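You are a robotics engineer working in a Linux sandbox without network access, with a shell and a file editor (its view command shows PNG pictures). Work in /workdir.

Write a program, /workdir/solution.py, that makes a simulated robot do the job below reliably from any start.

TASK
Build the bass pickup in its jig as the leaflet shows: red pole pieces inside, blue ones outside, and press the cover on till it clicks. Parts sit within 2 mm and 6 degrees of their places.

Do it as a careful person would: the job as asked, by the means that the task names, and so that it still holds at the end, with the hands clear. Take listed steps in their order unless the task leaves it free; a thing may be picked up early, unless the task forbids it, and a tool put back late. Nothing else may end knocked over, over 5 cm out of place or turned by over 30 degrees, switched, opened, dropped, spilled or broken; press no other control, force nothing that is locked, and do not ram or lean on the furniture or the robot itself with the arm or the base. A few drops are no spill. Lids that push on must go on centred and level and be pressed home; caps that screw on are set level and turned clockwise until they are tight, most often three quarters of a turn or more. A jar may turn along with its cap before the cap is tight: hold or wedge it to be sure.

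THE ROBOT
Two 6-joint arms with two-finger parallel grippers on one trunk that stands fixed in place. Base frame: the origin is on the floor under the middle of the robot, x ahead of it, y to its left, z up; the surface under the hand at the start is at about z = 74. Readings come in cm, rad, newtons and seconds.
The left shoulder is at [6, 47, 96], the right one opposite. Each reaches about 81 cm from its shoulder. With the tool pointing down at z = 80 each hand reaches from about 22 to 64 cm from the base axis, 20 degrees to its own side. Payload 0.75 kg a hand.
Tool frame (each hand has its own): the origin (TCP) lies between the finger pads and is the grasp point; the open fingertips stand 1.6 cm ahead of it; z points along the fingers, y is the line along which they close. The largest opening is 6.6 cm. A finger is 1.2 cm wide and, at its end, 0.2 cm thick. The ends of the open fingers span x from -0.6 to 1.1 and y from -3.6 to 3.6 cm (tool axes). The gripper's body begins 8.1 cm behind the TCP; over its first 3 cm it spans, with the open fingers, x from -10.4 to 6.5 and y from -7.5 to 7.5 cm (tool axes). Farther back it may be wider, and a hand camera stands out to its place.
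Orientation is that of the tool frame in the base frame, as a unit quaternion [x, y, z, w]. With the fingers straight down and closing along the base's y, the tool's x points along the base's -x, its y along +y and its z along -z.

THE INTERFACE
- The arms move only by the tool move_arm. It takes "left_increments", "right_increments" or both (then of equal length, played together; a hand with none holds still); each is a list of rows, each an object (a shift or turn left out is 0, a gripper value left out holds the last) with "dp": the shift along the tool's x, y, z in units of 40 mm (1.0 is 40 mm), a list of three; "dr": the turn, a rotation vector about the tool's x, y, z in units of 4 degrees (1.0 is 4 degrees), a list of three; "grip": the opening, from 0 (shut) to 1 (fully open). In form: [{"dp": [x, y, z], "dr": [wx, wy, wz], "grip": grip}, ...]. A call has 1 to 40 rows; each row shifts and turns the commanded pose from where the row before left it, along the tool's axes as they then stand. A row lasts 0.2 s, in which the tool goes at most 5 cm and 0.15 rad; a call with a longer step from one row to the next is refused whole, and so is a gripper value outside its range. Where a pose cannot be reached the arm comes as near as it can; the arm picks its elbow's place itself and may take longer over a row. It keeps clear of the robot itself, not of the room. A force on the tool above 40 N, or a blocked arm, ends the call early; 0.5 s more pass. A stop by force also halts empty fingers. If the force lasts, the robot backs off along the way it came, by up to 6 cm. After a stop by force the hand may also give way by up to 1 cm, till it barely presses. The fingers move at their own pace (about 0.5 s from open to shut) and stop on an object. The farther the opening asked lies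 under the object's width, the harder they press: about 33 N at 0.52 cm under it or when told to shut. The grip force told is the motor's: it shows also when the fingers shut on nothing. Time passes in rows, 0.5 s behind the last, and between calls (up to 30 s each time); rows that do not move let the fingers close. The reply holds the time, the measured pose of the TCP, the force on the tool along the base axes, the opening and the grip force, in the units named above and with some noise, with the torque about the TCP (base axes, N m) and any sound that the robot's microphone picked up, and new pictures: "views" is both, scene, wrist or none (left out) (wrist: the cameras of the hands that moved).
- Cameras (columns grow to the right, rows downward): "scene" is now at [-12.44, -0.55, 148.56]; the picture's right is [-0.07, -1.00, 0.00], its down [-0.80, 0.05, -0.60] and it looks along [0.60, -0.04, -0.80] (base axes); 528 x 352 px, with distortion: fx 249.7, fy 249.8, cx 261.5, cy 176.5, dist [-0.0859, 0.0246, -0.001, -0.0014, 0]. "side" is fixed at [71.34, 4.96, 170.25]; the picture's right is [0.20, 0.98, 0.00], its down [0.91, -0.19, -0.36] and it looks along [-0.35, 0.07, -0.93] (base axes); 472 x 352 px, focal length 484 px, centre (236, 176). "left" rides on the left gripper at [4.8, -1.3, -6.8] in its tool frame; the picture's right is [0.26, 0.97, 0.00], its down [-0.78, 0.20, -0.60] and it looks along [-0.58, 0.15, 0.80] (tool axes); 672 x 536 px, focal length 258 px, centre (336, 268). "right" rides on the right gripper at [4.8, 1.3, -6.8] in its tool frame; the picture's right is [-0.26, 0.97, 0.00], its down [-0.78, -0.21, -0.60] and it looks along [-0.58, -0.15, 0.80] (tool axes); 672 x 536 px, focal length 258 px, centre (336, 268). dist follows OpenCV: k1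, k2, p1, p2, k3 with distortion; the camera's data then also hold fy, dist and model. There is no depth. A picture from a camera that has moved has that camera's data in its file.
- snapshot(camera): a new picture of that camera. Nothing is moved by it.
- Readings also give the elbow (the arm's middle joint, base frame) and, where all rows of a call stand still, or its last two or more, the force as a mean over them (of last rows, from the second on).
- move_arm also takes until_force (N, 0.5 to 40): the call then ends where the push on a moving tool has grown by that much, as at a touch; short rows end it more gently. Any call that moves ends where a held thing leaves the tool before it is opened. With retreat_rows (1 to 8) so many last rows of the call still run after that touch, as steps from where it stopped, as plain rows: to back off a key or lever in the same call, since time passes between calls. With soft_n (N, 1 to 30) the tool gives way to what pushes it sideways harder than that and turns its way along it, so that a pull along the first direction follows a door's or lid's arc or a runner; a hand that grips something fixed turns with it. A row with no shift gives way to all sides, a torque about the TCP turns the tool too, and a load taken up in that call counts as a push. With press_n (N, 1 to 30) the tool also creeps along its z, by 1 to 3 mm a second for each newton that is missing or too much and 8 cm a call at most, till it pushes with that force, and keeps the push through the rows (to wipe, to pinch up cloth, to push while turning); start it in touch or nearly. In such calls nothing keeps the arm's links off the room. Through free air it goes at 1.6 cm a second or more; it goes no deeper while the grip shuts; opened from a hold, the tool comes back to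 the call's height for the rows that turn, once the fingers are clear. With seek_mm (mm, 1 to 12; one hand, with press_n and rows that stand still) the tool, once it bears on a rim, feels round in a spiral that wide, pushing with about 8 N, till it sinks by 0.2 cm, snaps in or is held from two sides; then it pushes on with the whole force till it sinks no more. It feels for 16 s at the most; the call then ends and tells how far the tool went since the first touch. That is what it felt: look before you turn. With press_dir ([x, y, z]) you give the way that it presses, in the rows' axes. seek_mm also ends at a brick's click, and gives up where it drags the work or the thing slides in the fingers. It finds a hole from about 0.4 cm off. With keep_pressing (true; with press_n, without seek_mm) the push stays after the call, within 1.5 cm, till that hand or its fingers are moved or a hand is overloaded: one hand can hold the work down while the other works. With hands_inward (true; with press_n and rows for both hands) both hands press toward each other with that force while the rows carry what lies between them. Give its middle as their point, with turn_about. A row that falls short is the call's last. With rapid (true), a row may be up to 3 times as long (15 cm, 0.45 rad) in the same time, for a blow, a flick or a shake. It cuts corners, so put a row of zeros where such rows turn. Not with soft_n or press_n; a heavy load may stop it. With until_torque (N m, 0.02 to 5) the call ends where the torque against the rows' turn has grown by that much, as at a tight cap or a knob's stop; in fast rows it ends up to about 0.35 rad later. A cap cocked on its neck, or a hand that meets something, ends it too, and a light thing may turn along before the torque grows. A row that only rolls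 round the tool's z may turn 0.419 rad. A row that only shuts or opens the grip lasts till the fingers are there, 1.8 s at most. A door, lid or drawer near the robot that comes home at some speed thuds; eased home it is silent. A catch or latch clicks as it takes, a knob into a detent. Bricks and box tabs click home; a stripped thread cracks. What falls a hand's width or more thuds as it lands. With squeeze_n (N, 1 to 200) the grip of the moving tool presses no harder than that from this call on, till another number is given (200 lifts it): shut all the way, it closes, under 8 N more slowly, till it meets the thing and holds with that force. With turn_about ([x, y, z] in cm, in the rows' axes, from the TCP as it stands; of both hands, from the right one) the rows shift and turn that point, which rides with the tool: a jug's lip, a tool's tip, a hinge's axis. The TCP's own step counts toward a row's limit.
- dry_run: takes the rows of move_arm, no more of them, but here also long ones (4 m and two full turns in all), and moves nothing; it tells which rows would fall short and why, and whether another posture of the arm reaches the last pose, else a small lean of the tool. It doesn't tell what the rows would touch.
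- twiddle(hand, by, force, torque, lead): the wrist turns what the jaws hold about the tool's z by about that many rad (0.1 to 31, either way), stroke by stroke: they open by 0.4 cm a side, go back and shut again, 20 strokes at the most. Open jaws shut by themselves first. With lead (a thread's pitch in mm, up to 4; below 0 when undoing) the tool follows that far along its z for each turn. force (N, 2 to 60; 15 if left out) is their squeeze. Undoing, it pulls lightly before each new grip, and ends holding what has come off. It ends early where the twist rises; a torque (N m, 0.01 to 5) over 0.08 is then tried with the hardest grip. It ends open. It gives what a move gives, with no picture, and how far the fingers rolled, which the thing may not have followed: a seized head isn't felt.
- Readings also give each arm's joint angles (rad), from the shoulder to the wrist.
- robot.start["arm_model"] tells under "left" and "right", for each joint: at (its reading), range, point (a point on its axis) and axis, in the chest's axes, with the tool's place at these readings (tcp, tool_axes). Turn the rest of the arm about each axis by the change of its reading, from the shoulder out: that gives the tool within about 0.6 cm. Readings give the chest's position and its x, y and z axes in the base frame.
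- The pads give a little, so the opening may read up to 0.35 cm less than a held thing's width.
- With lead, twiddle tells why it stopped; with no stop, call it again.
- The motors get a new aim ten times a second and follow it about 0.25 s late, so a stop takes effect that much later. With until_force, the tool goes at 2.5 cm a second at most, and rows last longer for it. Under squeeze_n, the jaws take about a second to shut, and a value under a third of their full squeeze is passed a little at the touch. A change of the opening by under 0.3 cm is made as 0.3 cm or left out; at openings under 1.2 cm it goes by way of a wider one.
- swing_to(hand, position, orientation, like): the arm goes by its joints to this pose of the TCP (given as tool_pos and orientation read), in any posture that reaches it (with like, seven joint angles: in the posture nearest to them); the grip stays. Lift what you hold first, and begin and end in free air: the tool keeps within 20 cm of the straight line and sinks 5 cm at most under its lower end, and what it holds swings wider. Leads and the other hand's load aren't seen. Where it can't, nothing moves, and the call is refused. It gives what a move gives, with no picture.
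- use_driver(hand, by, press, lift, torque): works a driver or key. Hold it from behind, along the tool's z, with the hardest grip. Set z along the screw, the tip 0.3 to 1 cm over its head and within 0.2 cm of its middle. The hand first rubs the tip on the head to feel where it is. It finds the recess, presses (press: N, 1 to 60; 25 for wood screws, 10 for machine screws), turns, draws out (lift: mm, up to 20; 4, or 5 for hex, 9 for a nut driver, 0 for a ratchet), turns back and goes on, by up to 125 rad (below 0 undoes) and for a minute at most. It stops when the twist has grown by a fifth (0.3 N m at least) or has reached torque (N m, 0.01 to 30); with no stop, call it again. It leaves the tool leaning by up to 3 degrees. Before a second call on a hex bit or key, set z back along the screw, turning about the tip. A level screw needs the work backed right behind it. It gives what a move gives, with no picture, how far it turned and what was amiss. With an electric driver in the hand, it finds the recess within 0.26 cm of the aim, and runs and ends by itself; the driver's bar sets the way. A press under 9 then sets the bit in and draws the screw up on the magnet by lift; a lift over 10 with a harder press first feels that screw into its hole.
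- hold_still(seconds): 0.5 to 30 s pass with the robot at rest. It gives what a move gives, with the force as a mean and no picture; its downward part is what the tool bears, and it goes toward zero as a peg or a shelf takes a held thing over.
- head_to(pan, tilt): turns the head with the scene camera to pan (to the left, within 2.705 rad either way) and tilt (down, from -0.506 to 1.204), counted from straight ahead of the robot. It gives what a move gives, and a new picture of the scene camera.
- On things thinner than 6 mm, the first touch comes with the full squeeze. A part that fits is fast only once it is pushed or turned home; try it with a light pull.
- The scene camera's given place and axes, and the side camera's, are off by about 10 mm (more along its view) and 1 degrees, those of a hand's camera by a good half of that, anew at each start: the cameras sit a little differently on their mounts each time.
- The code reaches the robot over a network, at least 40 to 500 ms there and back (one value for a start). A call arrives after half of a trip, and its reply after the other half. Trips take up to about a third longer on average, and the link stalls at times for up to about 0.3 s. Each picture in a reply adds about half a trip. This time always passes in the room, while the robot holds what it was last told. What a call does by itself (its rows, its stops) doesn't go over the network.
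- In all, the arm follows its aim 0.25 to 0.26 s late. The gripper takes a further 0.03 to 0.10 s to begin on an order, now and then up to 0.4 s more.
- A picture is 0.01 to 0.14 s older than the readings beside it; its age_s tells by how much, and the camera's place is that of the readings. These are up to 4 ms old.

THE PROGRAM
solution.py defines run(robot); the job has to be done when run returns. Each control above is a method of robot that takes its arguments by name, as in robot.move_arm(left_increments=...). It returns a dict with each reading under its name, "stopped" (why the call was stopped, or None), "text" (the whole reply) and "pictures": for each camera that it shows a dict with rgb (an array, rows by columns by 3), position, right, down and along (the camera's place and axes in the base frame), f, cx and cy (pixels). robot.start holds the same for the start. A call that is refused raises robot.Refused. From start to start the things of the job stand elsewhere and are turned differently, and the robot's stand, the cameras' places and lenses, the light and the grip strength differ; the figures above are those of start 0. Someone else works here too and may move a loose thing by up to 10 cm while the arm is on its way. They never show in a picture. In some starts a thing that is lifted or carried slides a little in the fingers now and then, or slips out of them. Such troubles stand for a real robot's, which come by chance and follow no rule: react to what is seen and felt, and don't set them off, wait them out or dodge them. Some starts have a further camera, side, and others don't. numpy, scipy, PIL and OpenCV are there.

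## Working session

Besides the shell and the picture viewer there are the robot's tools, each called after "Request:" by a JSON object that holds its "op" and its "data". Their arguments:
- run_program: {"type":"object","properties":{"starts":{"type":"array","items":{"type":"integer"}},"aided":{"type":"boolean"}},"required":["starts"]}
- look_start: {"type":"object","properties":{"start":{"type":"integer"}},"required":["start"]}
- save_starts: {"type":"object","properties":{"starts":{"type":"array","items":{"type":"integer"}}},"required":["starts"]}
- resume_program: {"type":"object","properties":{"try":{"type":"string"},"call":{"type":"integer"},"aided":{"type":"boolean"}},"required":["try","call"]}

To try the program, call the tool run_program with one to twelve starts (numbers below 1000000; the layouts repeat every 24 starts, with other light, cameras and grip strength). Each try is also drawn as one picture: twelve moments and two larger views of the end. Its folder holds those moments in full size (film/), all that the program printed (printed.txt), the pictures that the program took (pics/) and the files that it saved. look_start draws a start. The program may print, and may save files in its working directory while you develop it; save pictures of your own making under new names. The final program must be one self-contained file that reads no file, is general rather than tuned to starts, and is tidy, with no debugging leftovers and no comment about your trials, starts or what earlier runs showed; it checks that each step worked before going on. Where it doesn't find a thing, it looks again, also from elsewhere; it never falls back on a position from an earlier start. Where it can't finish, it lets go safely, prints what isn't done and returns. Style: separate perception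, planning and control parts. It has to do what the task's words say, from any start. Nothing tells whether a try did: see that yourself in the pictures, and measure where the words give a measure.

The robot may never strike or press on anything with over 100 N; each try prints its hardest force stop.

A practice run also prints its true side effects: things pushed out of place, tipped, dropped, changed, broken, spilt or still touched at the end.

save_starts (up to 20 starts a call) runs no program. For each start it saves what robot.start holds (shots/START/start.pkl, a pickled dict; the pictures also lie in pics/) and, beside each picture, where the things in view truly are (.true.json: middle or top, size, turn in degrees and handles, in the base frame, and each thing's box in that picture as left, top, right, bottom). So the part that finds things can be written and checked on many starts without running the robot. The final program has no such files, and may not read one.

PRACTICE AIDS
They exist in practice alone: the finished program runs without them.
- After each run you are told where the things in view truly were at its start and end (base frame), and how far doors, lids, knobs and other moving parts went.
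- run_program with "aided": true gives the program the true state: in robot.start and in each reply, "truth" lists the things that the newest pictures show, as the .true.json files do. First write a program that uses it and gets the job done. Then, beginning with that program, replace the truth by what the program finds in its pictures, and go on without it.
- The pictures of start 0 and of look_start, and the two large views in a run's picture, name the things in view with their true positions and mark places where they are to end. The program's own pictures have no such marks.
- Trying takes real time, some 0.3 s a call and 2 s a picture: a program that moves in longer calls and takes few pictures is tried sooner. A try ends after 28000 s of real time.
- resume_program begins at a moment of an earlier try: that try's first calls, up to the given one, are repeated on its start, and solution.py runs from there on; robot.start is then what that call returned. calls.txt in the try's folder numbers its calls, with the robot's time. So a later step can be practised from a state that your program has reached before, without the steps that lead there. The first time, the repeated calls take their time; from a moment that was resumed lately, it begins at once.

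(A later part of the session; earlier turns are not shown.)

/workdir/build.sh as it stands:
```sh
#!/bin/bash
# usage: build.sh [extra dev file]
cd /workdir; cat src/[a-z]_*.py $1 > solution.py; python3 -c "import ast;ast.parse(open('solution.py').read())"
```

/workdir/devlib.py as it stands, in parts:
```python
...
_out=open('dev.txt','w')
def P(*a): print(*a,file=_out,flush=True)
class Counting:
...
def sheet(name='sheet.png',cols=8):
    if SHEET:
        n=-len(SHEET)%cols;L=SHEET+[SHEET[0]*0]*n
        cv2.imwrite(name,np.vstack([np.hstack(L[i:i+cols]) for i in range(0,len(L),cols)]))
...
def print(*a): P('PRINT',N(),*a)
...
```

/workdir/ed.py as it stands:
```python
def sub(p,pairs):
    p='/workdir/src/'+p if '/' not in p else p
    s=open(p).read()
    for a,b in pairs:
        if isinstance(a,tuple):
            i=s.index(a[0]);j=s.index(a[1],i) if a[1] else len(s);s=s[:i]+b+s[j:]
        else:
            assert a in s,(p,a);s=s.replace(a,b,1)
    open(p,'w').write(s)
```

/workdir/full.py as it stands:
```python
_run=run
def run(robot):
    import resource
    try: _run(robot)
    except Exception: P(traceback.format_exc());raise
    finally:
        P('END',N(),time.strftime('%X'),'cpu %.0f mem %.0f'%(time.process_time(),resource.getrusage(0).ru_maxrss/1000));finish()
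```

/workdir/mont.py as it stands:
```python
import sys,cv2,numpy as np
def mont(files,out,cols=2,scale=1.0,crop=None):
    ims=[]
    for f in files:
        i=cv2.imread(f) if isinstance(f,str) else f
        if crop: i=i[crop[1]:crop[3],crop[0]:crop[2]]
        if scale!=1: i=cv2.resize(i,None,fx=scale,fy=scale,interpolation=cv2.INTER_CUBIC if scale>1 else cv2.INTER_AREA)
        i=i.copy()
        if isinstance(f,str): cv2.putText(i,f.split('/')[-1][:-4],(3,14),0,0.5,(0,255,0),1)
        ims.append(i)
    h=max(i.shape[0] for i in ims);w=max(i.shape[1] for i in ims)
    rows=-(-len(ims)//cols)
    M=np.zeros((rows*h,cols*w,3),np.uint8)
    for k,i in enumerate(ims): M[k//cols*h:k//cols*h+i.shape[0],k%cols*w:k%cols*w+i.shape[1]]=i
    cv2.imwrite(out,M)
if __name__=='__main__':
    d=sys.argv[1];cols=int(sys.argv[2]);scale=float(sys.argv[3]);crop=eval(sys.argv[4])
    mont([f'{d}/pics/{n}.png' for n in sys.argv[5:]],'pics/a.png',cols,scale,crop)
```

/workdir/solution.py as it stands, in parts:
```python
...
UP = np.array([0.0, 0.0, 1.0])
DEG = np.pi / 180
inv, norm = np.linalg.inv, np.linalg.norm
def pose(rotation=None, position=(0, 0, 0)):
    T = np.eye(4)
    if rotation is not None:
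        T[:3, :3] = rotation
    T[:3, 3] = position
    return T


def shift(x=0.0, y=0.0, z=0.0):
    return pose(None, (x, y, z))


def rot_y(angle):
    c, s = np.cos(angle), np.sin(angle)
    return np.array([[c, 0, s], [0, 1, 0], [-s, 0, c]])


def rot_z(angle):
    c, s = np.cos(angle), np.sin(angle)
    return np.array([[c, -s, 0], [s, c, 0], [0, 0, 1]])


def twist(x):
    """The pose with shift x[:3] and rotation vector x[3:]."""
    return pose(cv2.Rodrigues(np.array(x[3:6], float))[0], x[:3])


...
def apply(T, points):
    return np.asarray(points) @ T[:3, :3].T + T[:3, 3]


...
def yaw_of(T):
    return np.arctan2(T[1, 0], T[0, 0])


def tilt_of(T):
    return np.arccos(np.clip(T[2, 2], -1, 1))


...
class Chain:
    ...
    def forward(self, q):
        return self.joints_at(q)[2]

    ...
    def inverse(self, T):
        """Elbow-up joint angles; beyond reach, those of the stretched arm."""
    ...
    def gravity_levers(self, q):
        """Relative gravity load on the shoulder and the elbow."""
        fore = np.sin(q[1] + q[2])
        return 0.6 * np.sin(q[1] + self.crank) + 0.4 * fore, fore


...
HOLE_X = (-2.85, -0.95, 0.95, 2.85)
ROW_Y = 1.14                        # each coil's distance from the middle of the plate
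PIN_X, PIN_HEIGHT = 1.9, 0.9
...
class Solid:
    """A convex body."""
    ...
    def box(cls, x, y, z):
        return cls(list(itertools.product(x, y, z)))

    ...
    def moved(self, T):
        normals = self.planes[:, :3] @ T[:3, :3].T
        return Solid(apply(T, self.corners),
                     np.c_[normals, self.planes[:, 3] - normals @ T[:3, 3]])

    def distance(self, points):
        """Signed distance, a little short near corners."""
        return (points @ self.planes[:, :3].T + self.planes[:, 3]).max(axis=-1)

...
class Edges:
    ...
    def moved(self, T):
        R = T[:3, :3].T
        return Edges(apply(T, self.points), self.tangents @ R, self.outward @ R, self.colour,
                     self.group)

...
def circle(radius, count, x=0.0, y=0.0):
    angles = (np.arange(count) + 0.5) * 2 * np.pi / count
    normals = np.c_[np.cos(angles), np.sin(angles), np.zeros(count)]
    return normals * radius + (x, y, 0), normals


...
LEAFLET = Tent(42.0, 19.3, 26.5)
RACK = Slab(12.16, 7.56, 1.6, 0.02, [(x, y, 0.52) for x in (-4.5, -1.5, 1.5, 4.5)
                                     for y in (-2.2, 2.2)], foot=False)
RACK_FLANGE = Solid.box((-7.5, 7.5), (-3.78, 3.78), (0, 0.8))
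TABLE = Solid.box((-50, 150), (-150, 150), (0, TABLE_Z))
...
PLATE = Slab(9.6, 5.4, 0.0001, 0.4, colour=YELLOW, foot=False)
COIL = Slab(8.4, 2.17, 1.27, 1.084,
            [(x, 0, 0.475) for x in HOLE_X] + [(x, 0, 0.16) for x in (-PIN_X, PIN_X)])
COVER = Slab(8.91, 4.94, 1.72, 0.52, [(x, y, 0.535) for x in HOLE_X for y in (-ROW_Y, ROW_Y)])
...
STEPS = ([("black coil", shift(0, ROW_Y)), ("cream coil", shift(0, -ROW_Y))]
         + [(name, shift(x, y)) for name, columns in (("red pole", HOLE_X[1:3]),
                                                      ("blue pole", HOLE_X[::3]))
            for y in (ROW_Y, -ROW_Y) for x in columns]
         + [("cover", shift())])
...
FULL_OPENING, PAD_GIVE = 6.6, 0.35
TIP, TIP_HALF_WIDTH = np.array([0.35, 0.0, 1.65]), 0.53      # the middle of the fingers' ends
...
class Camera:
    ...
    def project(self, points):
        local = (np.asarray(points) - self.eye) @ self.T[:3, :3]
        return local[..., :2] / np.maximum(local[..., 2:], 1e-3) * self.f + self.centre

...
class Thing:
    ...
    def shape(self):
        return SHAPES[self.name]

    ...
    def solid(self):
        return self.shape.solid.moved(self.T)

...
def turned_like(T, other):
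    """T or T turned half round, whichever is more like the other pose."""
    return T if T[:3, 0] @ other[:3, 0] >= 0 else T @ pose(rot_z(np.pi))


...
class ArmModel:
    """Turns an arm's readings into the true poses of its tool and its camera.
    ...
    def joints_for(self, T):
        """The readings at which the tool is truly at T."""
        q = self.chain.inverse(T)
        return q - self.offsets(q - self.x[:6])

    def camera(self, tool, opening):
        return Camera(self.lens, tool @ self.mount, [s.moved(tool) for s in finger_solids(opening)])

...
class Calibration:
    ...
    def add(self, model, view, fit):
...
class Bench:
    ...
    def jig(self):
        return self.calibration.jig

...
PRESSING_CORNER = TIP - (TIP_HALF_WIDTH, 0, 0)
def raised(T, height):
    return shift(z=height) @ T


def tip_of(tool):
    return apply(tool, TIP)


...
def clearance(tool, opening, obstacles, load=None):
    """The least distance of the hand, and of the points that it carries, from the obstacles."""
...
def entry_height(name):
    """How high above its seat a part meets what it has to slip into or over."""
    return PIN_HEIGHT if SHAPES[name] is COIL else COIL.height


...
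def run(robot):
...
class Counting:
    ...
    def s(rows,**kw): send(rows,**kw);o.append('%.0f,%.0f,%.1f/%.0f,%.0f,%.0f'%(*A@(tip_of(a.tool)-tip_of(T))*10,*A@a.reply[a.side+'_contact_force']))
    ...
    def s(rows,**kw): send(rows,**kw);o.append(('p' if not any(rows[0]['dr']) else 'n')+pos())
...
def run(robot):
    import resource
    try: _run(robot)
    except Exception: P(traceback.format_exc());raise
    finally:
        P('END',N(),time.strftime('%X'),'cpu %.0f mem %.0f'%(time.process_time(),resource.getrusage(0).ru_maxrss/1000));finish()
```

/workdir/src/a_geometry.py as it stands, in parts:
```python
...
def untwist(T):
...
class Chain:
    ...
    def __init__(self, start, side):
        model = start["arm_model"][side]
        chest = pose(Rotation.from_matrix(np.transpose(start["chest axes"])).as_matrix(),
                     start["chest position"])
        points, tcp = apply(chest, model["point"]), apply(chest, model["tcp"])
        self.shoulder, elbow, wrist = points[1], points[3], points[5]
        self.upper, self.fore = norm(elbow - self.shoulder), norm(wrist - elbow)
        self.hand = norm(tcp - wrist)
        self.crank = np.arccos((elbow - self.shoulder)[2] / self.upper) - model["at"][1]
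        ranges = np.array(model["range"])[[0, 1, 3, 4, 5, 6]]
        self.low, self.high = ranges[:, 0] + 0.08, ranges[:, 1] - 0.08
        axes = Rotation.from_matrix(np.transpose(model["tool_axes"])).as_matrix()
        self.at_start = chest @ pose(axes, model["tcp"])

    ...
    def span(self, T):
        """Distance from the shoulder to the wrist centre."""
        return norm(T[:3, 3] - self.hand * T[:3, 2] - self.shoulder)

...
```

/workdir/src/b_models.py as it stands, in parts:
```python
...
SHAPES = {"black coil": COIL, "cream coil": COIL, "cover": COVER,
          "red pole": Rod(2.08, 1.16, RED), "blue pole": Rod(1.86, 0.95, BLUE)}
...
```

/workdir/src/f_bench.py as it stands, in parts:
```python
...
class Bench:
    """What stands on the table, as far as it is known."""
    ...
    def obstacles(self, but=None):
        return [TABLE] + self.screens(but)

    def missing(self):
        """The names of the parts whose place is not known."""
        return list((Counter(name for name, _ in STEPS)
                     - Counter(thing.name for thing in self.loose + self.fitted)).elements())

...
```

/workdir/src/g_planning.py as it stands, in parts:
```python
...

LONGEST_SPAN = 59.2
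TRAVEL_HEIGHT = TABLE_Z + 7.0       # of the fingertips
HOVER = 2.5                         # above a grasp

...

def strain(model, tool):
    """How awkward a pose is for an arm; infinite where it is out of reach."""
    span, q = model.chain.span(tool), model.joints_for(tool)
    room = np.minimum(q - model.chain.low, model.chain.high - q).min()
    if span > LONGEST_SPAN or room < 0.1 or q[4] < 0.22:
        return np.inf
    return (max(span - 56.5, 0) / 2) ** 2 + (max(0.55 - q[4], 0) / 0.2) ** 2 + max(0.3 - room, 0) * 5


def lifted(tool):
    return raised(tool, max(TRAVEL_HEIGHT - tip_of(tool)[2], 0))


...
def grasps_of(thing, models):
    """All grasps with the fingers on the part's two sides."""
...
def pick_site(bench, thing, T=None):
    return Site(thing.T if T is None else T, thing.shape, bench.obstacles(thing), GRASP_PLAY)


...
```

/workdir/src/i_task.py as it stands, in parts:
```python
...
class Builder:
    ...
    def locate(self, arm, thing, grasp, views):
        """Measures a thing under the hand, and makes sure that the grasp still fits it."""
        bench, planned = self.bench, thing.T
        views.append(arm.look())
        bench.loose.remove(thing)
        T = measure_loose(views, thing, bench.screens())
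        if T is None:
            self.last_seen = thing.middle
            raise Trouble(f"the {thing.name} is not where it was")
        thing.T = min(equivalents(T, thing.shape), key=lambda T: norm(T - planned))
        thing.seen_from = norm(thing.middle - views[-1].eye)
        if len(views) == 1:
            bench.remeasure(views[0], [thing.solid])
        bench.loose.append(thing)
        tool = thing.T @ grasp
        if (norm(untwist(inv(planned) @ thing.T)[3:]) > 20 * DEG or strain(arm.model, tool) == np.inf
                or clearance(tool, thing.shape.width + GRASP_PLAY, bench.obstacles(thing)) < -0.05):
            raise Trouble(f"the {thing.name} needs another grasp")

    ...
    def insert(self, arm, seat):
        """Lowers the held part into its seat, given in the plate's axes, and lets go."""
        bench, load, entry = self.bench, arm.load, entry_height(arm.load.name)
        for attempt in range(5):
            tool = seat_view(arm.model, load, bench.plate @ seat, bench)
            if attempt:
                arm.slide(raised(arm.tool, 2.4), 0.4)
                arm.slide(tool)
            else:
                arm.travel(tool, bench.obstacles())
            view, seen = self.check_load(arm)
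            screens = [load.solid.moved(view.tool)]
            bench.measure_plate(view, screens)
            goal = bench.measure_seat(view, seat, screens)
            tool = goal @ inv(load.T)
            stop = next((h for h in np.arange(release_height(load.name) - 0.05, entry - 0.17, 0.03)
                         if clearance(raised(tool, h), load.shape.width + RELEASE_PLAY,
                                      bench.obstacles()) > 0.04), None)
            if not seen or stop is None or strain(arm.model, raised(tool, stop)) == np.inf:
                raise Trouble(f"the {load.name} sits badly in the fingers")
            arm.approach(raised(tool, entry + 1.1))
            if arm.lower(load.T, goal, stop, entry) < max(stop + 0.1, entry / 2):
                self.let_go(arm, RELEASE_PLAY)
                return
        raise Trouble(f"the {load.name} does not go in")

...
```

```bash
cd /workdir; cat > mock.py <<'E'
"""Crude offline stand-in for the robot: kinematics, gravity onto supports, flat-shaded pictures."""
import sys,os,json,glob,pickle
os.environ['OMP_NUM_THREADS']=os.environ['OPENBLAS_NUM_THREADS']='1'
exec(compile(open('/workdir/solution.py').read(),'solution.py','exec'))
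cv2.setNumThreads(1)
COL={'black coil':(62,60,64),'cream coil':(200,190,165),'cover':(80,80,82),'red pole':(190,70,70),'blue pole':(65,95,165)}
class Mock:
    class Refused(Exception): pass
    def __init__(s,n,slips=0.0,seed=0):
        s.rng=np.random.default_rng(n+seed*100);s.start=pickle.load(open(f'/workdir/shots/{n}/start.pkl','rb'));s.t=0;s.slips=slips
        TT={}
        for f in glob.glob(f'/workdir/shots/{n}/pics/*.true.json'):
            for t in json.load(open(f))['things']: TT[(t['name'],tuple(t['centre']))]=t
        s.things=[];s.leaflet=None
        for (name,c),t in TT.items():
            k=next((k for k in COL if k in name),None)
            if k:
                T=pose(rot_z(t['yaw']*DEG),(c[0],c[1],t['foot_top_z'][0]))
                if t['tilt']>45: T=pose(rot_z(85*DEG)@rot_y(np.pi/2),(c[0],c[1],74.46))@shift(z=-.93)
                s.things.append(Thing(k,T))
            if 'baseplate' in name: s.jig=pose(rot_z(-np.pi/2),(c[0],c[1],75.7))
            if 'leaflet' in name: s.leaflet=pose(rot_z(t['yaw']*DEG),(c[0],c[1],74))@shift(y=-8.6)
        for k,m in (Counter(n for n,_ in STEPS)-Counter(t.name for t in s.things)).items():
            for i in range(m): s.things.append(Thing(k,shift(60+3*i,-25-4*len(k)%7,74)));sys.stdout.write('added %s\n'%k)
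        if s.leaflet is None: s.leaflet=s.jig@shift(0,18,-1.7)
        s.rack=s.jig@shift(-18.5,-1,-1.7);s.seated=[];s.clicked=False;s.hits=set();s.A={}
        s.fix=[b.moved(s.jig) for b in(Solid.box((-7.1,7.1),(-4.3,4.3),(-1.7,-.6)),Solid.box((-5.8,5.8),(-3.7,3.7),(-.6,-.001)))]+[RACK_FLANGE.moved(s.rack),RACK.solid.moved(s.rack)]
        for side in('left','right'):
            m=ArmModel(s.start,side);m.x=s.rng.normal(size=14)*np.r_[.6,.2,.2,2,1.5,1.5,[0]*3,[.4]*3,0,0]*DEG;m.x[6:9]=s.rng.normal(size=3)*.3
            s.A[side]=dict(m=m,cmd=m.chain.at_start,q=m.chain.inverse(m.chain.at_start),o=6.6,held=None)
    def floor(s,th,T):
        """height by which a part at T has to rise to rest on things"""
        P=apply(T,th.shape.solid.corners);z=74.0;c=apply(T,th.shape.height/2*UP)
        seat=s.seat_of(th,T)
        if seat is not None: return seat[2,3]+(.14 if th.name=='cover' and not s.clicked else 0)-T[2,3]
        for b in s.fix+[t.solid for t in s.things if t is not th and not any(a['held'] and a['held'][0] is t for a in s.A.values())]:
            if b.distance(np.r_[c[:2],b.top-.01])<.05: z=max(z,b.top)
        if th.shape is COIL and norm((T-s.jig)[:2,3])<2: z=max(z,75.7+.9)
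        return z-P[:,2].min()
    def seat_of(s,th,T):
        for n,S in STEPS:
            S=s.jig@S
            if n==th.name and norm((S-T)[:2,3])<(.09 if th.is_pole else .2)*(3 if T[2,3]-S[2,3]<entry_height(n)-.15 else 1) and tilt_of(T)<.2: return S if th.is_pole else turned_like(S,T)
    def drop(s,th,tumble=False):
        T=th.T
        seat=s.seat_of(th,T)
        if seat is not None: T=seat;s.seated.append(th)
        elif th.is_pole and(tumble or tilt_of(T)>.4): T=pose(rot_z(s.rng.uniform(0,6.3))@rot_y(np.pi/2),T[:3,3]+np.r_[s.rng.normal(size=2)*2*tumble,0])
        else: T=pose(rot_z(yaw_of(T)+tumble*s.rng.normal()*.3),T[:3,3]+np.r_[s.rng.normal(size=2)*tumble,0])
        th.T=raised(T,s.floor(th,T))
    def move_arm(s,left_increments=None,right_increments=None):
        side='left' if left_increments else 'right';a=s.A[side];m=a['m'];stopped=None;text=''
        rows=left_increments or right_increments;assert 1<=len(rows)<=40
        for r in rows:
            x=np.r_[np.array(r.get('dp',[0,0,0]))*4,np.array(r.get('dr',[0,0,0]))*4*DEG]
            assert norm(x[:3])<=5 and norm(x[3:])<=.15,x
            a['cmd']=a['cmd']@twist(x);qc=m.chain.inverse(a['cmd'])+s.rng.normal(size=6)*.0005*any(x[3:]);s.t+=.2
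            lever=m.chain.gravity_levers(qc)[0];mid=np.array([0,16-30*lever,2,0,-2,0])/1000;half=np.array([3,6+11*abs(lever),6,2,3,2])/1000
            q=np.clip(a.get('free',a['q']),qc-mid-half,qc-mid+half);a['free']=q;up=0
            tool=m.tool(q)
            if a['held']: up=s.floor(a['held'][0],tool@a['held'][1])
            elif a['o']<.1:
                p=apply(tool,PRESSING_CORNER)
                for t in s.seated:
                    if t.solid.distance(np.r_[p[:2],t.solid.top-.01])<0: up=max(up,t.solid.top-p[2])
                cov=[t for t in s.seated if t.name=='cover']
                if cov and up>2.5 and not s.clicked: s.clicked=True;text='sound: a click';cov[0].T=raised(cov[0].T,-.14)
            if up>0: q=m.joints_for(raised(tool,up))
            a['q']=q;tool=m.tool(q)
            if a['held']: a['held'][0].T=tool@a['held'][1]
            if 'grip' in r:
                o=r['grip']*6.6
                if a['held'] and o>a['o']: th=a['held'][0];a['held']=None;s.drop(th)
                if not a['held']:
                    if o<a['o']:
                        for t in s.things:
                            if t not in s.seated and t.solid.distance(apply(tool,TIP-(0,0,.15)))<.15 and o<t.shape.width<a['o']:
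                                H=inv(tool)@t.T;H[1,3]-=apply(H,t.shape.height/2*UP)[1];a['held']=(t,H);o=t.shape.width-.1
                    a['o']=o
            for t in [t for t in s.things if not(a['held'] and a['held'][0] is t)]:
                if norm(t.middle-tool[:3,3])<14 and a['o']>.1 and clearance(tool,a['o'],[t.solid])<-.12: s.hits.add('%s@%s'%(t.name,t.T[:2,3].round()))
            if clearance(tool,a['o'],[TABLE,LEAFLET.solid.moved(s.leaflet)]+s.fix)<-.15: s.hits.add('fixture@%s'%tool[:3,3].round(-1))
            if a['held'] and tip_of(tool)[2]>79 and s.rng.random()<s.slips:
                th=a['held'][0];a['held']=None;a['o']=0;s.drop(th,True);stopped='the held thing left the tool';P('MOCK dropped',th.name,th.T[:3,3]);break
        s.t+=.6
        out=dict(time_s=s.t,stopped=stopped,text=text)
        for k,b in s.A.items():
            T=b['m'].chain.forward(b['q']);out.update({k+'_tool_pos':T[:3,3],k+'_orientation':Rotation.from_matrix(T[:3,:3]).as_quat(),k+'_gripper_width':b['o'],k+'_contact_force':np.zeros(3)})
        return out
    def snapshot(s,camera):
        a=s.A[camera];m=a['m'];tool=m.tool(a['q']);cam=m.camera(tool,a['o']+(PAD_GIVE if a['held'] else 0));K=2
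        im=np.full((536*K,672*K,3),125,np.uint8)
        def poly(Pn,c):
            d=(Pn-cam.eye)@cam.T[:3,2]-.3
            if (d<=0).all(): return
            if (d<=0).any(): Pn=np.array(list(Pn[d>0])+[Pn[i]+(Pn[j]-Pn[i])*d[i]/(d[i]-d[j]) for i in np.flatnonzero(d>0) for j in np.flatnonzero(d<=0)])
            u=np.clip((cam.project(Pn)+.5)*K-.5,-9000,9000);cv2.fillConvexPoly(im,cv2.convexHull((u*16).round().astype(np.int32)),[int(v) for v in c],cv2.LINE_8,4)
        def slab(sh,T,c,holes,hc):
            if sh.height>.01: poly(apply(T,sh.solid.corners),np.array(c)*.6)
            poly(apply(T,sh.rim[0]+sh.height*UP),c)
            for x,y,r in holes: poly(apply(T,circle(r,16,x,y)[0]+sh.height*UP),hc)
        poly(apply(s.leaflet,LEAFLET.solid.corners),(190,190,190))
        poly(s.fix[0].corners,(165,165,168));poly(s.fix[1].corners,(180,180,184));poly(s.fix[2].corners,(150,110,70))
        slab(RACK,s.rack,(190,145,95),[(x,y,.52) for x in(-4.5,-1.5,1.5,4.5) for y in(-2.2,2.2)],(60,45,30));slab(PLATE,s.jig,(200,170,80),[],0)
        covered=any(t.name=='cover' for t in s.seated)
        fingers=lambda:[poly(f.corners,(45,45,45)) for f in cam.screens];held=a['held'] and a['held'][0]
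        for t in sorted(s.things,key=lambda t:(t is held,t.solid.top)):
            if t is held and t.is_pole: fingers()
            if t.is_pole:
                sh=t.shape;z0=0 if t not in s.seated else COVER.height if covered else COIL.height
                if z0<sh.band: poly(apply(t.T,np.vstack([sh.ring[0]+z0*UP,sh.ring[0]+sh.band*UP])),(92,92,95))
                poly(apply(t.T,np.vstack([sh.ring[0]+max(z0,sh.band)*UP,sh.ring[0]+sh.height*UP])),COL[t.name])
            elif t.shape is COIL: slab(COIL,t.T,COL[t.name],[(x,0,.475) for x in HOLE_X]+[(x,0,.16) for x in(-PIN_X,PIN_X)],(130,120,100))
            else: slab(COVER,t.T,COL[t.name],[(x,y,.535) for x in HOLE_X for y in(-ROW_Y,ROW_Y)],(30,30,30))
        if not(held and held.is_pole): fingers()
        im=cv2.GaussianBlur(cv2.resize(im,(672,536),interpolation=cv2.INTER_AREA).astype(np.float32),(0,0),.6)+s.rng.normal(size=(536,672,1))*2
        C=m.chain.forward(a['q'])@m.given_mount;L=m.lens
        return dict(pictures={camera:dict(rgb=im.clip(0,255).astype(np.uint8),position=C[:3,3],right=C[:3,0],down=C[:3,1],along=C[:3,2],f=L['f'],cx=L['cx'],cy=L['cy'])})
if __name__=='__main__':
    n=int(sys.argv[1]);R=Mock(n,float(sys.argv[2]) if len(sys.argv)>2 else 0,int(sys.argv[3]) if len(sys.argv)>3 else 0)
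    run(R);sys.stdout.write('%d seated %d click %s t %.0f cpu %.0f hits %s\n'%(n,len(R.seated),R.clicked,R.t,time.process_time(),sorted(R.hits)))
E
cat > mk.sh <<'E'
#!/bin/bash
# mk.sh layout [slips seed]
d=/workdir/mocks/$1${3:+_$3}; mkdir -p $d; cd $d; python3 /workdir/mock.py "$@" 2>&1 | tail -8; grep -E "PRINT|MOCK" dev.txt | cut -c1-120 | sed 's/Trying again: //' | head -${NP:-8}
E
chmod +x mk.sh; (./mk.sh 1 & ./mk.sh 17; wait); tail -5 mocks/1/dev.txt
```

```text
Traceback (most recent call last):
  File "/workdir/mock.py", line 121, in <module>
    run(R);sys.stdout.write('%d seated %d click %s t %.0f cpu %.0f hits %s\n'%(n,len(R.seated),R.clicked,R.t,time.process_time(),sorted(R.hits)))
    ~~~^^^
  File "solution.py", line 2045, in run
  File "solution.py", line 1926, in P
TypeError: print() got an unexpected keyword argument 'file'

Traceback (most recent call last):
  File "/workdir/mock.py", line 121, in <module>
    run(R);sys.stdout.write('%d seated %d click %s t %.0f cpu %.0f hits %s\n'%(n,len(R.seated),R.clicked,R.t,time.process_time(),sorted(R.hits)))
    ~~~^^^
  File "solution.py", line 2045, in run
  File "solution.py", line 1926, in P
TypeError: print() got an unexpected keyword argument 'file'
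```

```bash
cd /workdir; sed -i "s/^def P(\*a): print(\*a,file=_out,flush=True)/def P(*a): _out.write(' '.join(map(str,a))+'\\\\n');_out.flush()/" devlib.py; grep -n "^def P" devlib.py; cat devlib.py full.py > dev.py; ./build.sh dev.py;(./mk.sh 1 & ./mk.sh 17; wait); tail -5 mocks/1/dev.txt
```

```text
5:def P(*a): _out.write(' '.join(map(str,a))+'\n');_out.flush()
1 seated 11 click True t 822 cpu 33 hits []
PRINT 292 the red pole needs another grasp.
PRINT 587 The pickup is built and its cover has clicked home.
17 seated 1 click False t 281 cpu 47 hits []
PRINT 95 no cream coil is in reach.
PRINT 103 the cream coil needs another grasp.
PRINT 103 no cream coil is in reach.
PRINT 107 the cream coil needs another grasp.
PRINT 107 no cream coil is in reach.
PRINT 111 the cream coil needs another grasp.
PRINT 111 no cream coil is in reach.
PRINT 115 the cream coil needs another grasp.
  TEXT 583 sound: a click
  bear 578 5.0 True -1,-0,-0.8/0,0,0 -3,-0,-0.8/0,0,0 -4,-0,-0.8/0,0,0 -6,-0,-0.8/0,0,0 -8,-0,-2.2/0,0,0 -5,-1,-2.2/0,0,0
  fitted 587 cover [0.3 0.0 0.3|-0.2 0.1 -0.0]
PRINT 587 The pickup is built and its cover has clicked home.
END 588 12:49:24 cpu 33 mem 261
```

```bash
cd /workdir; head -22 mocks/17/dev.txt | cut -c1-330; grep -B3 -A3 "PRINT 292" mocks/1/dev.txt | cut -c1-250
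cat >> devload.py <<'E'
def bench_from(path):
    S=pickle.load(open(path,'rb'));b=Bench();M=[]
    for side in('left','right'): m=ArmModel(S['start'],side);m.x=S['arms'][side][0];M.append(m)
    b.calibration.jig,b.plate,b.leaflet,b.rack=S['jig'],S['plate'],S['leaflet'],S['rack'];b.loose=[Thing(*t) for t in S['loose']];b.fitted=[Thing(*t) for t in S['fitted']]
    return b,M,S
E
```

```text
cal left 9 [ 0.00  0.17 -0.18 -2.52 -2.83  0.68] [51.45 -0.53 75.70] -90.5 [2 1 1 0 1 1 1 1 1]
cal right 9 [ 0.02  0.27 -0.07  2.21  1.62 -2.26] [51.96 -0.01 75.70] -90.0 [1 1 1 0 1 0 0 0 1]
search 11 calls 43 53 missing [] blac(57.1,-33.8) redp(40.7,10.7) redp(36.7,-0.6) blup(60.3,7.6) blup(44.1,-5.6) covo(45.3,-21.3) redp(51.9,-12.8) crec(59.4,17.9) redp(52.0,25.5) blup(47.7,26.0,L) blup(42.2,21.3) leaflet [69.88 -0.00] rack [50.98 18.42]
checkpoint 53 t=174 12:49:03
PLAN 53 black coil [ 57.12 -33.82] seat R lean -39 off 2.8 cost 6.0 span 49.0 56.1 (0.0s)
  lower 58 0.05 15 p-0.3,0.1,0.5
  held 76 [-0.0 0.3 -0.3|0.2 0.3 -0.2]
  lower 77 0.07 15 n0.0,0.3,17.7 n0.2,-0.2,15.8 n-0.2,-0.1,14.4 n0.0,-0.1,14.2 n0.1,-0.1,13.7 p-0.4,-0.0,12.0 p-0.4,-0.1,10.6 p-0.3,-0.1,9.2 p-0.3,-0.1,7.8 p-0.3,-0.1,6.4 p-0.3,-0.1,5.0 p-0.3,-0.1,3.6 p-0.3,-0.1,2.2 p-0.3,-0.1,0.8
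  fitted 95 black coil [1.0 -0.1 1.2|-1.3 -1.0 0.1]
checkpoint 95 t=226 12:49:04
PLAN none cream coil redp(40.7,10.7) redp(36.7,-0.6) blup(60.3,7.6) blup(44.1,-5.6) covo(45.4,-21.4) redp(51.9,-12.8) crec(59.4,17.9) redp(52.0,25.5) blup(47.7,26.0,L) blup(42.2,21.3)
PRINT 95 Trying again: no cream coil is in reach.
checkpoint 95 t=226 12:49:06
search 1 calls 95 100 missing [] redp(40.7,10.7) redp(36.7,-0.6) blup(60.2,7.6) blup(44.2,-5.6) covo(45.4,-21.4) redp(51.9,-12.8) redp(52.0,25.5) blup(47.7,26.0,L) blup(42.2,21.3) crec(59.3,17.9) leaflet [69.88 -0.00] rack [50.98 18.42]
PLAN 100 cream coil [59.33 17.89] [32.00 -9.00] L lean -24 off 2.8 cost 4.8 span 56.8 51.2 (2.0s)
PRINT 103 Trying again: the cream coil needs another grasp.
checkpoint 103 t=250 12:49:10
PLAN none cream coil redp(40.7,10.7) redp(36.7,-0.6) blup(60.2,7.6) blup(44.2,-5.6) covo(45.4,-21.4) redp(51.9,-12.8) redp(52.0,25.5) blup(47.7,26.0,L) blup(42.3,21.3) crec(59.4,18.1)
PRINT 103 Trying again: no cream coil is in reach.
checkpoint 103 t=250 12:49:12
search 1 calls 103 105 missing [] redp(40.7,10.7) redp(36.7,-0.6) blup(60.2,7.6) blup(44.2,-5.6) covo(45.4,-21.4) redp(51.9,-12.8) redp(52.1,25.6) blup(47.7,26.0,L) blup(42.3,21.3) crec(59.4,18.1) leaflet [69.88 -0.00] rack [50.98 18.42]
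PLAN 105 cream coil [59.36 18.13] [32.00 -9.00] L lean -24 off 2.8 cost 4.8 span 56.8 51.2 (2.0s)
  fitted 289 red pole [0.2 0.2 0.2|-0.0 -0.0 0.0]
checkpoint 289 t=464 12:49:11
PLAN 289 red pole [62.32 14.89] seat L lean -21 off 0.0 cost 1.8 span 57.1 53.9 (0.3s)
PRINT 292 Trying again: the red pole needs another grasp.
checkpoint 292 t=474 12:49:12
PLAN 292 red pole [62.35 14.90] seat L lean -24 off 0.0 cost 1.9 span 56.1 53.3 (0.2s)
  lower 296 0.05 14 p-0.2,-0.2,0.8
```

```bash
cd /workdir; cat > an.py <<'E'
from devload import *
b,M,S=bench_from('mocks/17/state_95.pkl')
t=[t for t in b.loose if t.name=='cream coil'][0];site=pick_site(b,t);print(b.leaflet)
for g in grasps_of(t,M[:1]):
    off=tip_of(g.tool)[0];lean=np.arcsin(g.tool[0,2])/DEG
    if abs(off)<.01 and round(lean)%6==0:
        o=[]
        for T in site.poses:
            tool=T@g.tool;q=M[0].joints_for(tool)
            o.append('%.1f st %.1f q4 %.2f q5 %.2f cl %s'%(M[0].chain.span(tool),strain(M[0],tool),q[4],q[5],np.array([min(clearance(tool,site.opening,[ob]),9) for ob in site.obstacles[:4]]).round(1)))
        print('%.0f'%lean,' | '.join(o))
E
python3 an.py
```

```text
Traceback (most recent call last):
  File "/workdir/an.py", line 3, in <module>
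    t=[t for t in b.loose if t.name=='cream coil'][0];site=pick_site(b,t);print(b.leaflet)
      ~~~~~~~~~~~~~~~~~~~~~~~~~~~~~~~~~~~~~~~~~~~~^^^
IndexError: list index out of range
```

```bash
cd /workdir; sed -i "s/^t=\[t for t in b.loose if t.name=='cream coil'\]\[0\]/t=Thing('cream coil',pose(rot_z(86*DEG),(59.4,18.0,74)))/" an.py; python3 an.py
```

```text
[[ 0.00  1.00  0.00 69.88]
 [-1.00  0.00  0.00 -0.00]
 [ 0.00  0.00  1.00 74.00]
 [ 0.00  0.00  0.00  1.00]]
-6 59.7 st inf q4 1.42 q5 -1.95 cl [ 0.80  5.60  1.50  1.80] | 61.9 st inf q4 1.67 q5 1.09 cl [ 0.80  5.90  1.40  1.70]
6 61.6 st inf q4 1.67 q5 -2.04 cl [ 0.80  5.90  1.40  1.70] | 60.0 st inf q4 1.44 q5 1.17 cl [ 0.80  5.60  1.50  1.80]
-12 58.9 st inf q4 1.32 q5 -1.88 cl [ 0.80  5.40  1.50  1.80] | 62.9 st inf q4 1.72 q5 1.07 cl [ 0.80  6.00  1.30  1.60]
12 62.6 st inf q4 1.72 q5 -2.06 cl [ 0.80  6.00  1.40  1.70] | 59.1 st inf q4 1.33 q5 1.24 cl [ 0.80  5.40  1.50  1.80]
-18 58.2 st inf q4 1.24 q5 -1.80 cl [ 0.80  5.20  1.40  1.70] | 64.0 st inf q4 1.77 q5 1.05 cl [ 0.80  5.90  1.30  1.50]
18 63.6 st inf q4 1.77 q5 -2.08 cl [ 0.80  5.90  1.40  1.70] | 58.4 st inf q4 1.26 q5 1.33 cl [ 0.80  5.20  1.50  1.70]
-24 57.6 st inf q4 1.19 q5 -1.70 cl [ 0.80  4.90  1.40  1.70] | 65.1 st inf q4 1.82 q5 1.03 cl [ 0.80  5.70  1.10  1.50]
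24 64.7 st inf q4 1.82 q5 -2.10 cl [ 0.80  5.70  1.30  1.60] | 57.8 st inf q4 1.20 q5 1.43 cl [ 0.80  4.90  1.50  1.70]
-30 57.1 st inf q4 1.16 q5 -1.60 cl [ 0.80  4.70  1.20  1.60] | 66.2 st inf q4 1.87 q5 1.02 cl [ 0.80  5.60  1.00  1.40]
30 65.8 st inf q4 1.87 q5 -2.11 cl [ 0.80  5.60  1.20  1.50] | 57.2 st inf q4 1.17 q5 1.53 cl [ 0.80  4.70  1.40  1.70]
-36 56.7 st inf q4 1.15 q5 -1.49 cl [ 0.80  4.40  1.10  1.50] | 67.3 st inf q4 1.92 q5 1.02 cl [ 0.80  5.40  0.80  1.20]
36 66.9 st inf q4 1.92 q5 -2.11 cl [ 0.80  5.40  1.10  1.50] | 56.8 st inf q4 1.16 q5 1.63 cl [ 0.80  4.40  1.30  1.60]
-42 56.5 st inf q4 1.16 q5 -1.39 cl [ 0.90  4.20  0.90  1.30] | 68.4 st inf q4 1.96 q5 1.02 cl [ 0.90  5.20  0.70  1.10]
42 68.0 st inf q4 1.97 q5 -2.11 cl [ 0.80  5.10  1.10  1.40] | 56.5 st inf q4 1.16 q5 1.74 cl [ 0.80  4.20  1.20  1.50]
-48 56.4 st inf q4 1.18 q5 -1.29 cl [ 0.30  4.10  0.70  1.10] | 69.4 st inf q4 2.01 q5 1.02 cl [ 0.30  4.90  0.40  0.90]
48 69.1 st inf q4 2.01 q5 -2.11 cl [ 0.80  4.90  0.90  1.30] | 56.4 st inf q4 1.18 q5 1.83 cl [ 0.80  4.10  1.10  1.50]
```

```bash
cd /workdir; cat >> an.py <<'E'
m=M[0];print(m.chain.low,m.chain.high,m.chain.crank)
for g in list(grasps_of(t,M[:1]))[70:140:14]: print(m.joints_for(site.poses[0]@g.tool),m.chain.span(site.poses[0]@g.tool))
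print(np.array(S['start']['arm_model']['left']['range']).T)
E
python3 an.py | tail -9
```

```text
48 69.1 st inf q4 2.01 q5 -2.11 cl [ 0.80  4.90  0.90  1.30] | 56.4 st inf q4 1.18 q5 1.83 cl [ 0.80  4.10  1.10  1.50]
[-2.97 -1.74  0.11 -2.97 -1.75 -2.97] [ 2.97  1.14  3.03  2.97  2.12  2.97] 0.19602008585835745
[-0.38  1.09  0.80 -0.34  1.22 -1.75] 57.870305257175374
[-0.36  1.08  0.83 -0.40  1.19 -1.70] 57.579840900354334
[-0.35  1.08  0.86 -0.46  1.18 -1.65] 57.3181371689369
[-0.33  1.08  0.88 -0.53  1.16 -1.60] 57.086257434488175
[-0.31  1.08  0.90 -0.59  1.16 -1.54] 56.885158636230955
[[-3.05 -1.82  0.00  0.03 -3.05 -1.83 -3.05]
 [ 3.05  1.22  0.00  3.11  3.05  2.20  3.05]]
```

```bash
cd /workdir; python3 - <<'E'
from ed import sub
sub('a_geometry.py',[("self.low, self.high = ranges[:, 0] + 0.08, ranges[:, 1] - 0.08","self.low, self.high = ranges.T")])
sub('g_planning.py',[(("def strain(","def lifted"),'''def strain(model, tool, tolerance=0.0):
    """How awkward a pose is for an arm; infinite where it is out of reach by over tolerance."""
    span, q = model.chain.span(tool), model.joints_for(tool)
    room = np.min(np.minimum(q - model.chain.low, model.chain.high - q) / JOINT_MARGINS)
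    if span > LONGEST_SPAN + tolerance or room < 1 - tolerance or q[4] < 0.22 - 0.1 * tolerance:
        return np.inf
    return (max(span - 56.5, 0) / 2) ** 2 + (max(0.55 - q[4], 0) / 0.2) ** 2 + max(2.2 - room, 0)


'''),
("LONGEST_SPAN = 59.2\n","LONGEST_SPAN = 59.2\nJOINT_MARGINS = np.array([0.18, 0.06, 0.18, 0.18, 0.18, 0.18])\n")])
sub('i_task.py',[
('''        if (norm(untwist(inv(planned) @ thing.T)[3:]) > 20 * DEG or strain(arm.model, tool) == np.inf
''','''        if (norm(untwist(inv(planned) @ thing.T)[3:]) > 20 * DEG
                or strain(arm.model, tool, 0.5) == np.inf
'''),
("strain(arm.model, raised(tool, stop)) == np.inf","strain(arm.model, raised(tool, stop), 0.5) == np.inf")])
E
grep -n "chain.low\|chain.high" src/*.py; cat > bd.sh <<'E'
#!/bin/bash
cd /workdir; cat devlib.py ${1:-full.py} > dev.py; ./build.sh dev.py
E
chmod +x bd.sh; ./bd.sh; time (seq 0 23 | NP=5 xargs -P2 -n1 sh -c './mk.sh $0 > mocks/out_$0.txt'); for i in $(seq 0 23); do grep -v "is built" mocks/out_$i.txt; done
```

```text
src/g_planning.py:52:    room = np.min(np.minimum(q - model.chain.low, model.chain.high - q) / JOINT_MARGINS)
Still running in the background as job /tmp/bash_jobs.1000/11bcc03cc255 (pid 4333).
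```

```bash
cd /workdir; for i in $(seq 0 23); do grep -v "is built" mocks/out_$i.txt | cut -c1-200; done; ps aux | grep mock.py | head -5 | cut -c1-150
```

```text
added blue pole
0 seated 11 click True t 873 cpu 32 hits []
1 seated 0 click False t 785 cpu 24 hits []
PRINT 78 the black coil sits badly in the fingers.
PRINT 118 the black coil sits badly in the fingers.
PRINT 175 the black coil sits badly in the fingers.
PRINT 233 the black coil sits badly in the fingers.
PRINT 271 the black coil sits badly in the fingers.
2 seated 2 click False t 987 cpu 303 hits []
PRINT 255 the cream coil is not on its seat.
PRINT 255 no cream coil is in reach.
PRINT 276 no cream coil is in reach.
PRINT 305 the cream coil is not where it was.
PRINT 307 no cream coil is in reach.
3 seated 11 click True t 1241 cpu 100 hits []
PRINT 562 the cover is not on its seat.
PRINT 582 the fingers did not close on the cover.
PRINT 606 the fingers did not close on the cover.
PRINT 627 the fingers did not close on the cover.
PRINT 651 the fingers did not close on the cover.
added red pole
4 seated 11 click True t 770 cpu 27 hits []
added blue pole
5 seated 11 click True t 821 cpu 27 hits []
added blue pole
6 seated 11 click True t 795 cpu 31 hits []
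7 seated 1 click False t 236 cpu 53 hits []
PRINT 94 no cream coil is in reach.
PRINT 96 no cream coil is in reach.
PRINT 98 no cream coil is in reach.
PRINT 100 no cream coil is in reach.
PRINT 102 no cream coil is in reach.
8 seated 11 click True t 859 cpu 36 hits []
PRINT 143 the fingers did not close on the cream coil.
PRINT 164 the fingers did not close on the cream coil.
PRINT 186 the fingers did not close on the cream coil.
9 seated 11 click True t 1451 cpu 189 hits []
PRINT 569 the cover is not on its seat.
PRINT 588 the fingers did not close on the cover.
PRINT 601 the cover is not where it was.
PRINT 634 the fingers did not close on the cover.
PRINT 666 the fingers did not close on the cover.
added blue pole
10 seated 1 click False t 730 cpu 172 hits []
PRINT 134 no cream coil is in reach.
PRINT 142 no cream coil is in reach.
PRINT 152 no cream coil is in reach.
PRINT 172 no cream coil is in reach.
PRINT 185 no cream coil is in reach.
added blue pole
added blue pole
11 seated 2 click False t 840 cpu 344 hits []
PRINT 166 the cream coil is not on its seat.
PRINT 166 no cream coil is in reach.
PRINT 191 no cream coil is in reach.
PRINT 212 no cream coil is in reach.
PRINT 235 no cream coil is in reach.
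12 seated 11 click True t 1409 cpu 198 hits []
PRINT 587 the cover is not on its seat.
PRINT 607 the fingers did not close on the cover.
PRINT 612 the cover is not where it was.
PRINT 656 the fingers did not close on the cover.
PRINT 678 the fingers did not close on the cover.
13 seated 11 click True t 826 cpu 30 hits []
14 seated 11 click True t 1247 cpu 86 hits []
PRINT 574 the cover is not on its seat.
PRINT 591 the fingers did not close on the cover.
PRINT 614 the fingers did not close on the cover.
PRINT 643 the fingers did not close on the cover.
PRINT 666 the fingers did not close on the cover.
15 seated 0 click False t 685 cpu 90 hits []
PRINT 57 no black coil is in reach.
PRINT 64 no black coil is in reach.
PRINT 77 no black coil is in reach.
PRINT 94 no black coil is in reach.
PRINT 115 no black coil is in reach.
16 seated 11 click True t 1395 cpu 118 hits []
PRINT 566 the cover is not on its seat.
PRINT 587 the fingers did not close on the cover.
PRINT 623 the fingers did not close on the cover.
PRINT 648 the fingers did not close on the cover.
PRINT 680 the fingers did not close on the cover.
17 seated 11 click True t 835 cpu 26 hits []
18 seated 0 click False t 325 cpu 52 hits []
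PRINT 63 no black coil is in reach.
PRINT 68 no black coil is in reach.
PRINT 72 no black coil is in reach.
PRINT 76 no black coil is in reach.
PRINT 80 no black coil is in reach.
agent     4837  0.0  0.0   4320  2688 ?        S    13:07   0:00 grep mock.py
grep: mocks/out_21.txt: No such file or directory
grep: mocks/out_22.txt: No such file or directory
grep: mocks/out_23.txt: No such file or directory
```

```bash
cd /workdir; kill -- -$(cat /tmp/bash_jobs.1000/11bcc03cc255/pid) 2>/dev/null; cat > lay.py <<'E'
from devload import *
def layout(n):
    st=pickle.load(open(f'shots/{n}/start.pkl','rb'));TT={};b=Bench()
    for f in glob.glob(f'shots/{n}/pics/*.true.json'):
        for t in json.load(open(f))['things']: TT[(t['name'],tuple(t['centre']))]=t
    for (name,c),t in TT.items():
        k=next((k for k in SHAPES if k in name),None)
        if k:
            T=pose(rot_z(t['yaw']*DEG),(c[0],c[1],t['foot_top_z'][0]))
            if t['tilt']>45: T=pose(rot_z(85*DEG)@rot_y(np.pi/2),(c[0],c[1],74.46))@shift(z=-.93)
            b.loose.append(Thing(k,T))
        if 'baseplate' in name: b.calibration.jig=b.plate=pose(rot_z(-np.pi/2),(c[0],c[1],75.7))
        if 'leaflet' in name: b.leaflet=pose(rot_z(t['yaw']*DEG),(c[0],c[1],74))@shift(y=-8.6)
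    if b.leaflet is None: b.leaflet=b.jig@shift(0,18,-1.7)
    b.rack=b.jig@shift(-18.5,-1,-1.7)
    return b,[ArmModel(st,s) for s in('left','right')]
E
cat > an.py <<'E'
from lay import *
for n in range(24):
    b,M=layout(n);o=[]
    for t in b.loose:
        G=list(grasps_of(t,M));site=pick_site(b,t)
        sp=min(g.model.chain.span(T@g.tool) for g in G[::1] for T in site.poses) if not t.is_pole else 0
        best=np.inf
        for g in sorted(G,key=lambda g:g.cost):
            if g.cost>=best: break
            best=min(best,g.cost+site.best(g)[0])
        if best>4: o.append('%s(%.0f,%.0f,%.0f) span %.1f cost %.1f'%(t.name,*t.T[:2,3],yaw_of(t.T)/DEG,sp,best))
    print(n,b.jig[:2,3],o,b.missing())
E
time python3 an.py
```

```text
0 [ 52.00  10.00] [] ['blue pole']
1 [ 52.00  10.00] [] []
2 [ 52.00  10.00] [] []
3 [ 52.00   0.00] [] []
4 [ 52.00   5.00] [] ['red pole']
5 [ 52.00   0.00] [] ['blue pole']
6 [ 52.00  10.00] [] ['blue pole']
7 [ 52.00  10.00] ['cream coil(62,13,-117) span 63.7 cost inf'] []
8 [ 52.00   5.00] [] []
9 [ 52.00   0.00] [] []
10 [ 52.00   0.00] ['cream coil(62,-20,100) span 59.9 cost inf'] ['blue pole']
11 [ 52.00  10.00] [] ['blue pole', 'blue pole']
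12 [ 52.00   0.00] ['black coil(63,-3,-119) span 55.1 cost 4.1'] []
13 [ 52.00   0.00] [] []
14 [ 52.00   0.00] [] []
15 [ 57.00   5.00] ['black coil(67,19,-88) span 61.2 cost inf', 'blue pole(64,3,-102) span 0.0 cost 7.5'] []
16 [ 52.00   0.00] [] []
17 [ 52.00   0.00] ['blue pole(48,26,85) span 0.0 cost 5.7'] []
18 [ 52.00  10.00] ['black coil(56,-12,115) span 59.6 cost inf'] []
19 [ 52.00   0.00] [] []
20 [ 57.00   0.00] [] []
21 [ 52.00   0.00] [] []
22 [ 52.00   0.00] [] []
23 [ 52.00   0.00] [] []
real	0m6.327s
user	0m6.452s
sys	0m0.044s
```

```bash
cd /workdir; sed -n 4,9p mocks/1/dev.txt | cut -c1-250; grep -B5 -A4 "PRINT 562" mocks/3/dev.txt | cut -c1-330;  grep -B4 -A1 "PRINT 143" mocks/8/dev.txt | cut -c1-330; grep -B4 "PRINT 255 Trying again: the cream" mocks/2/dev.txt | cut -c1-330
```

```text
checkpoint 56 t=167 12:50:54
PLAN 56 black coil [44.36  4.06] seat L lean -21 off 0.0 cost 0.6 span 50.0 55.3 (0.1s)
  lower 61 0.05 13 p-0.5,-0.0,0.6
  held 78 None
PRINT 78 Trying again: the black coil sits badly in the fingers.
checkpoint 78 t=210 12:50:55
  bear 541 6.5 True 0,0,0.0/0,0,0
  fitted 546 cover [1.6 1.2 2.9|-1.5 -2.3 1.1]
  lower 549 0.00 9 p-0.5,0.2,0.0
  bear 557 6.5 True -0,0,-0.0/0,0,0
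  fitted 562 cover [1.6 1.2 2.9|-1.4 -2.3 1.1]
PRINT 562 Trying again: the cover is not on its seat.
checkpoint 562 t=890 12:51:44
PLAN 562 cover [52.10 -0.14] seat L lean -33 off 1.0 cost 5.8 span 57.1 57.2 (1.6s)
  lower 567 0.05 14 p-0.7,0.2,0.3
  grip 581 0.0
checkpoint 122 t=229 12:55:29
PLAN 122 cream coil [ 52.58 -21.54] seat R lean -45 off 1.0 cost 7.4 span 38.0 57.3 (0.2s)
  lower 127 0.05 15 p-0.0,0.5,0.4
  grip 142 0.0
PRINT 143 Trying again: the fingers did not close on the cream coil.
checkpoint 143 t=256 12:55:30
  fitted 238 cream coil [1.6 -0.0 2.6|-2.5 -2.3 0.4]
  lower 240 0.00 8 p0.5,0.2,0.5
  bear 247 1.8 False -1,0,-3.3/0,0,0 -3,0,-3.3/0,0,0 -4,1,-3.3/0,0,0 -6,1,-3.3/0,0,0 -4,-0,-3.3/0,0,0
  fitted 255 cream coil [1.7 0.1 2.7|-2.0 -2.5 0.4]
PRINT 255 Trying again: the cream coil is not on its seat.
```

```bash
cd /workdir; python3 -c "
import cv2,numpy as np
a=cv2.imread('mocks/1/sheet.png')[:240,:720];b=cv2.imread('mocks/2/sheet.png')[:240];c=cv2.imread('mocks/2/sheet.png')[240:480,:1200]
cv2.imwrite('pics/a.png',np.vstack([np.hstack([a,c]),b]))"
```

```text
(no output)
```

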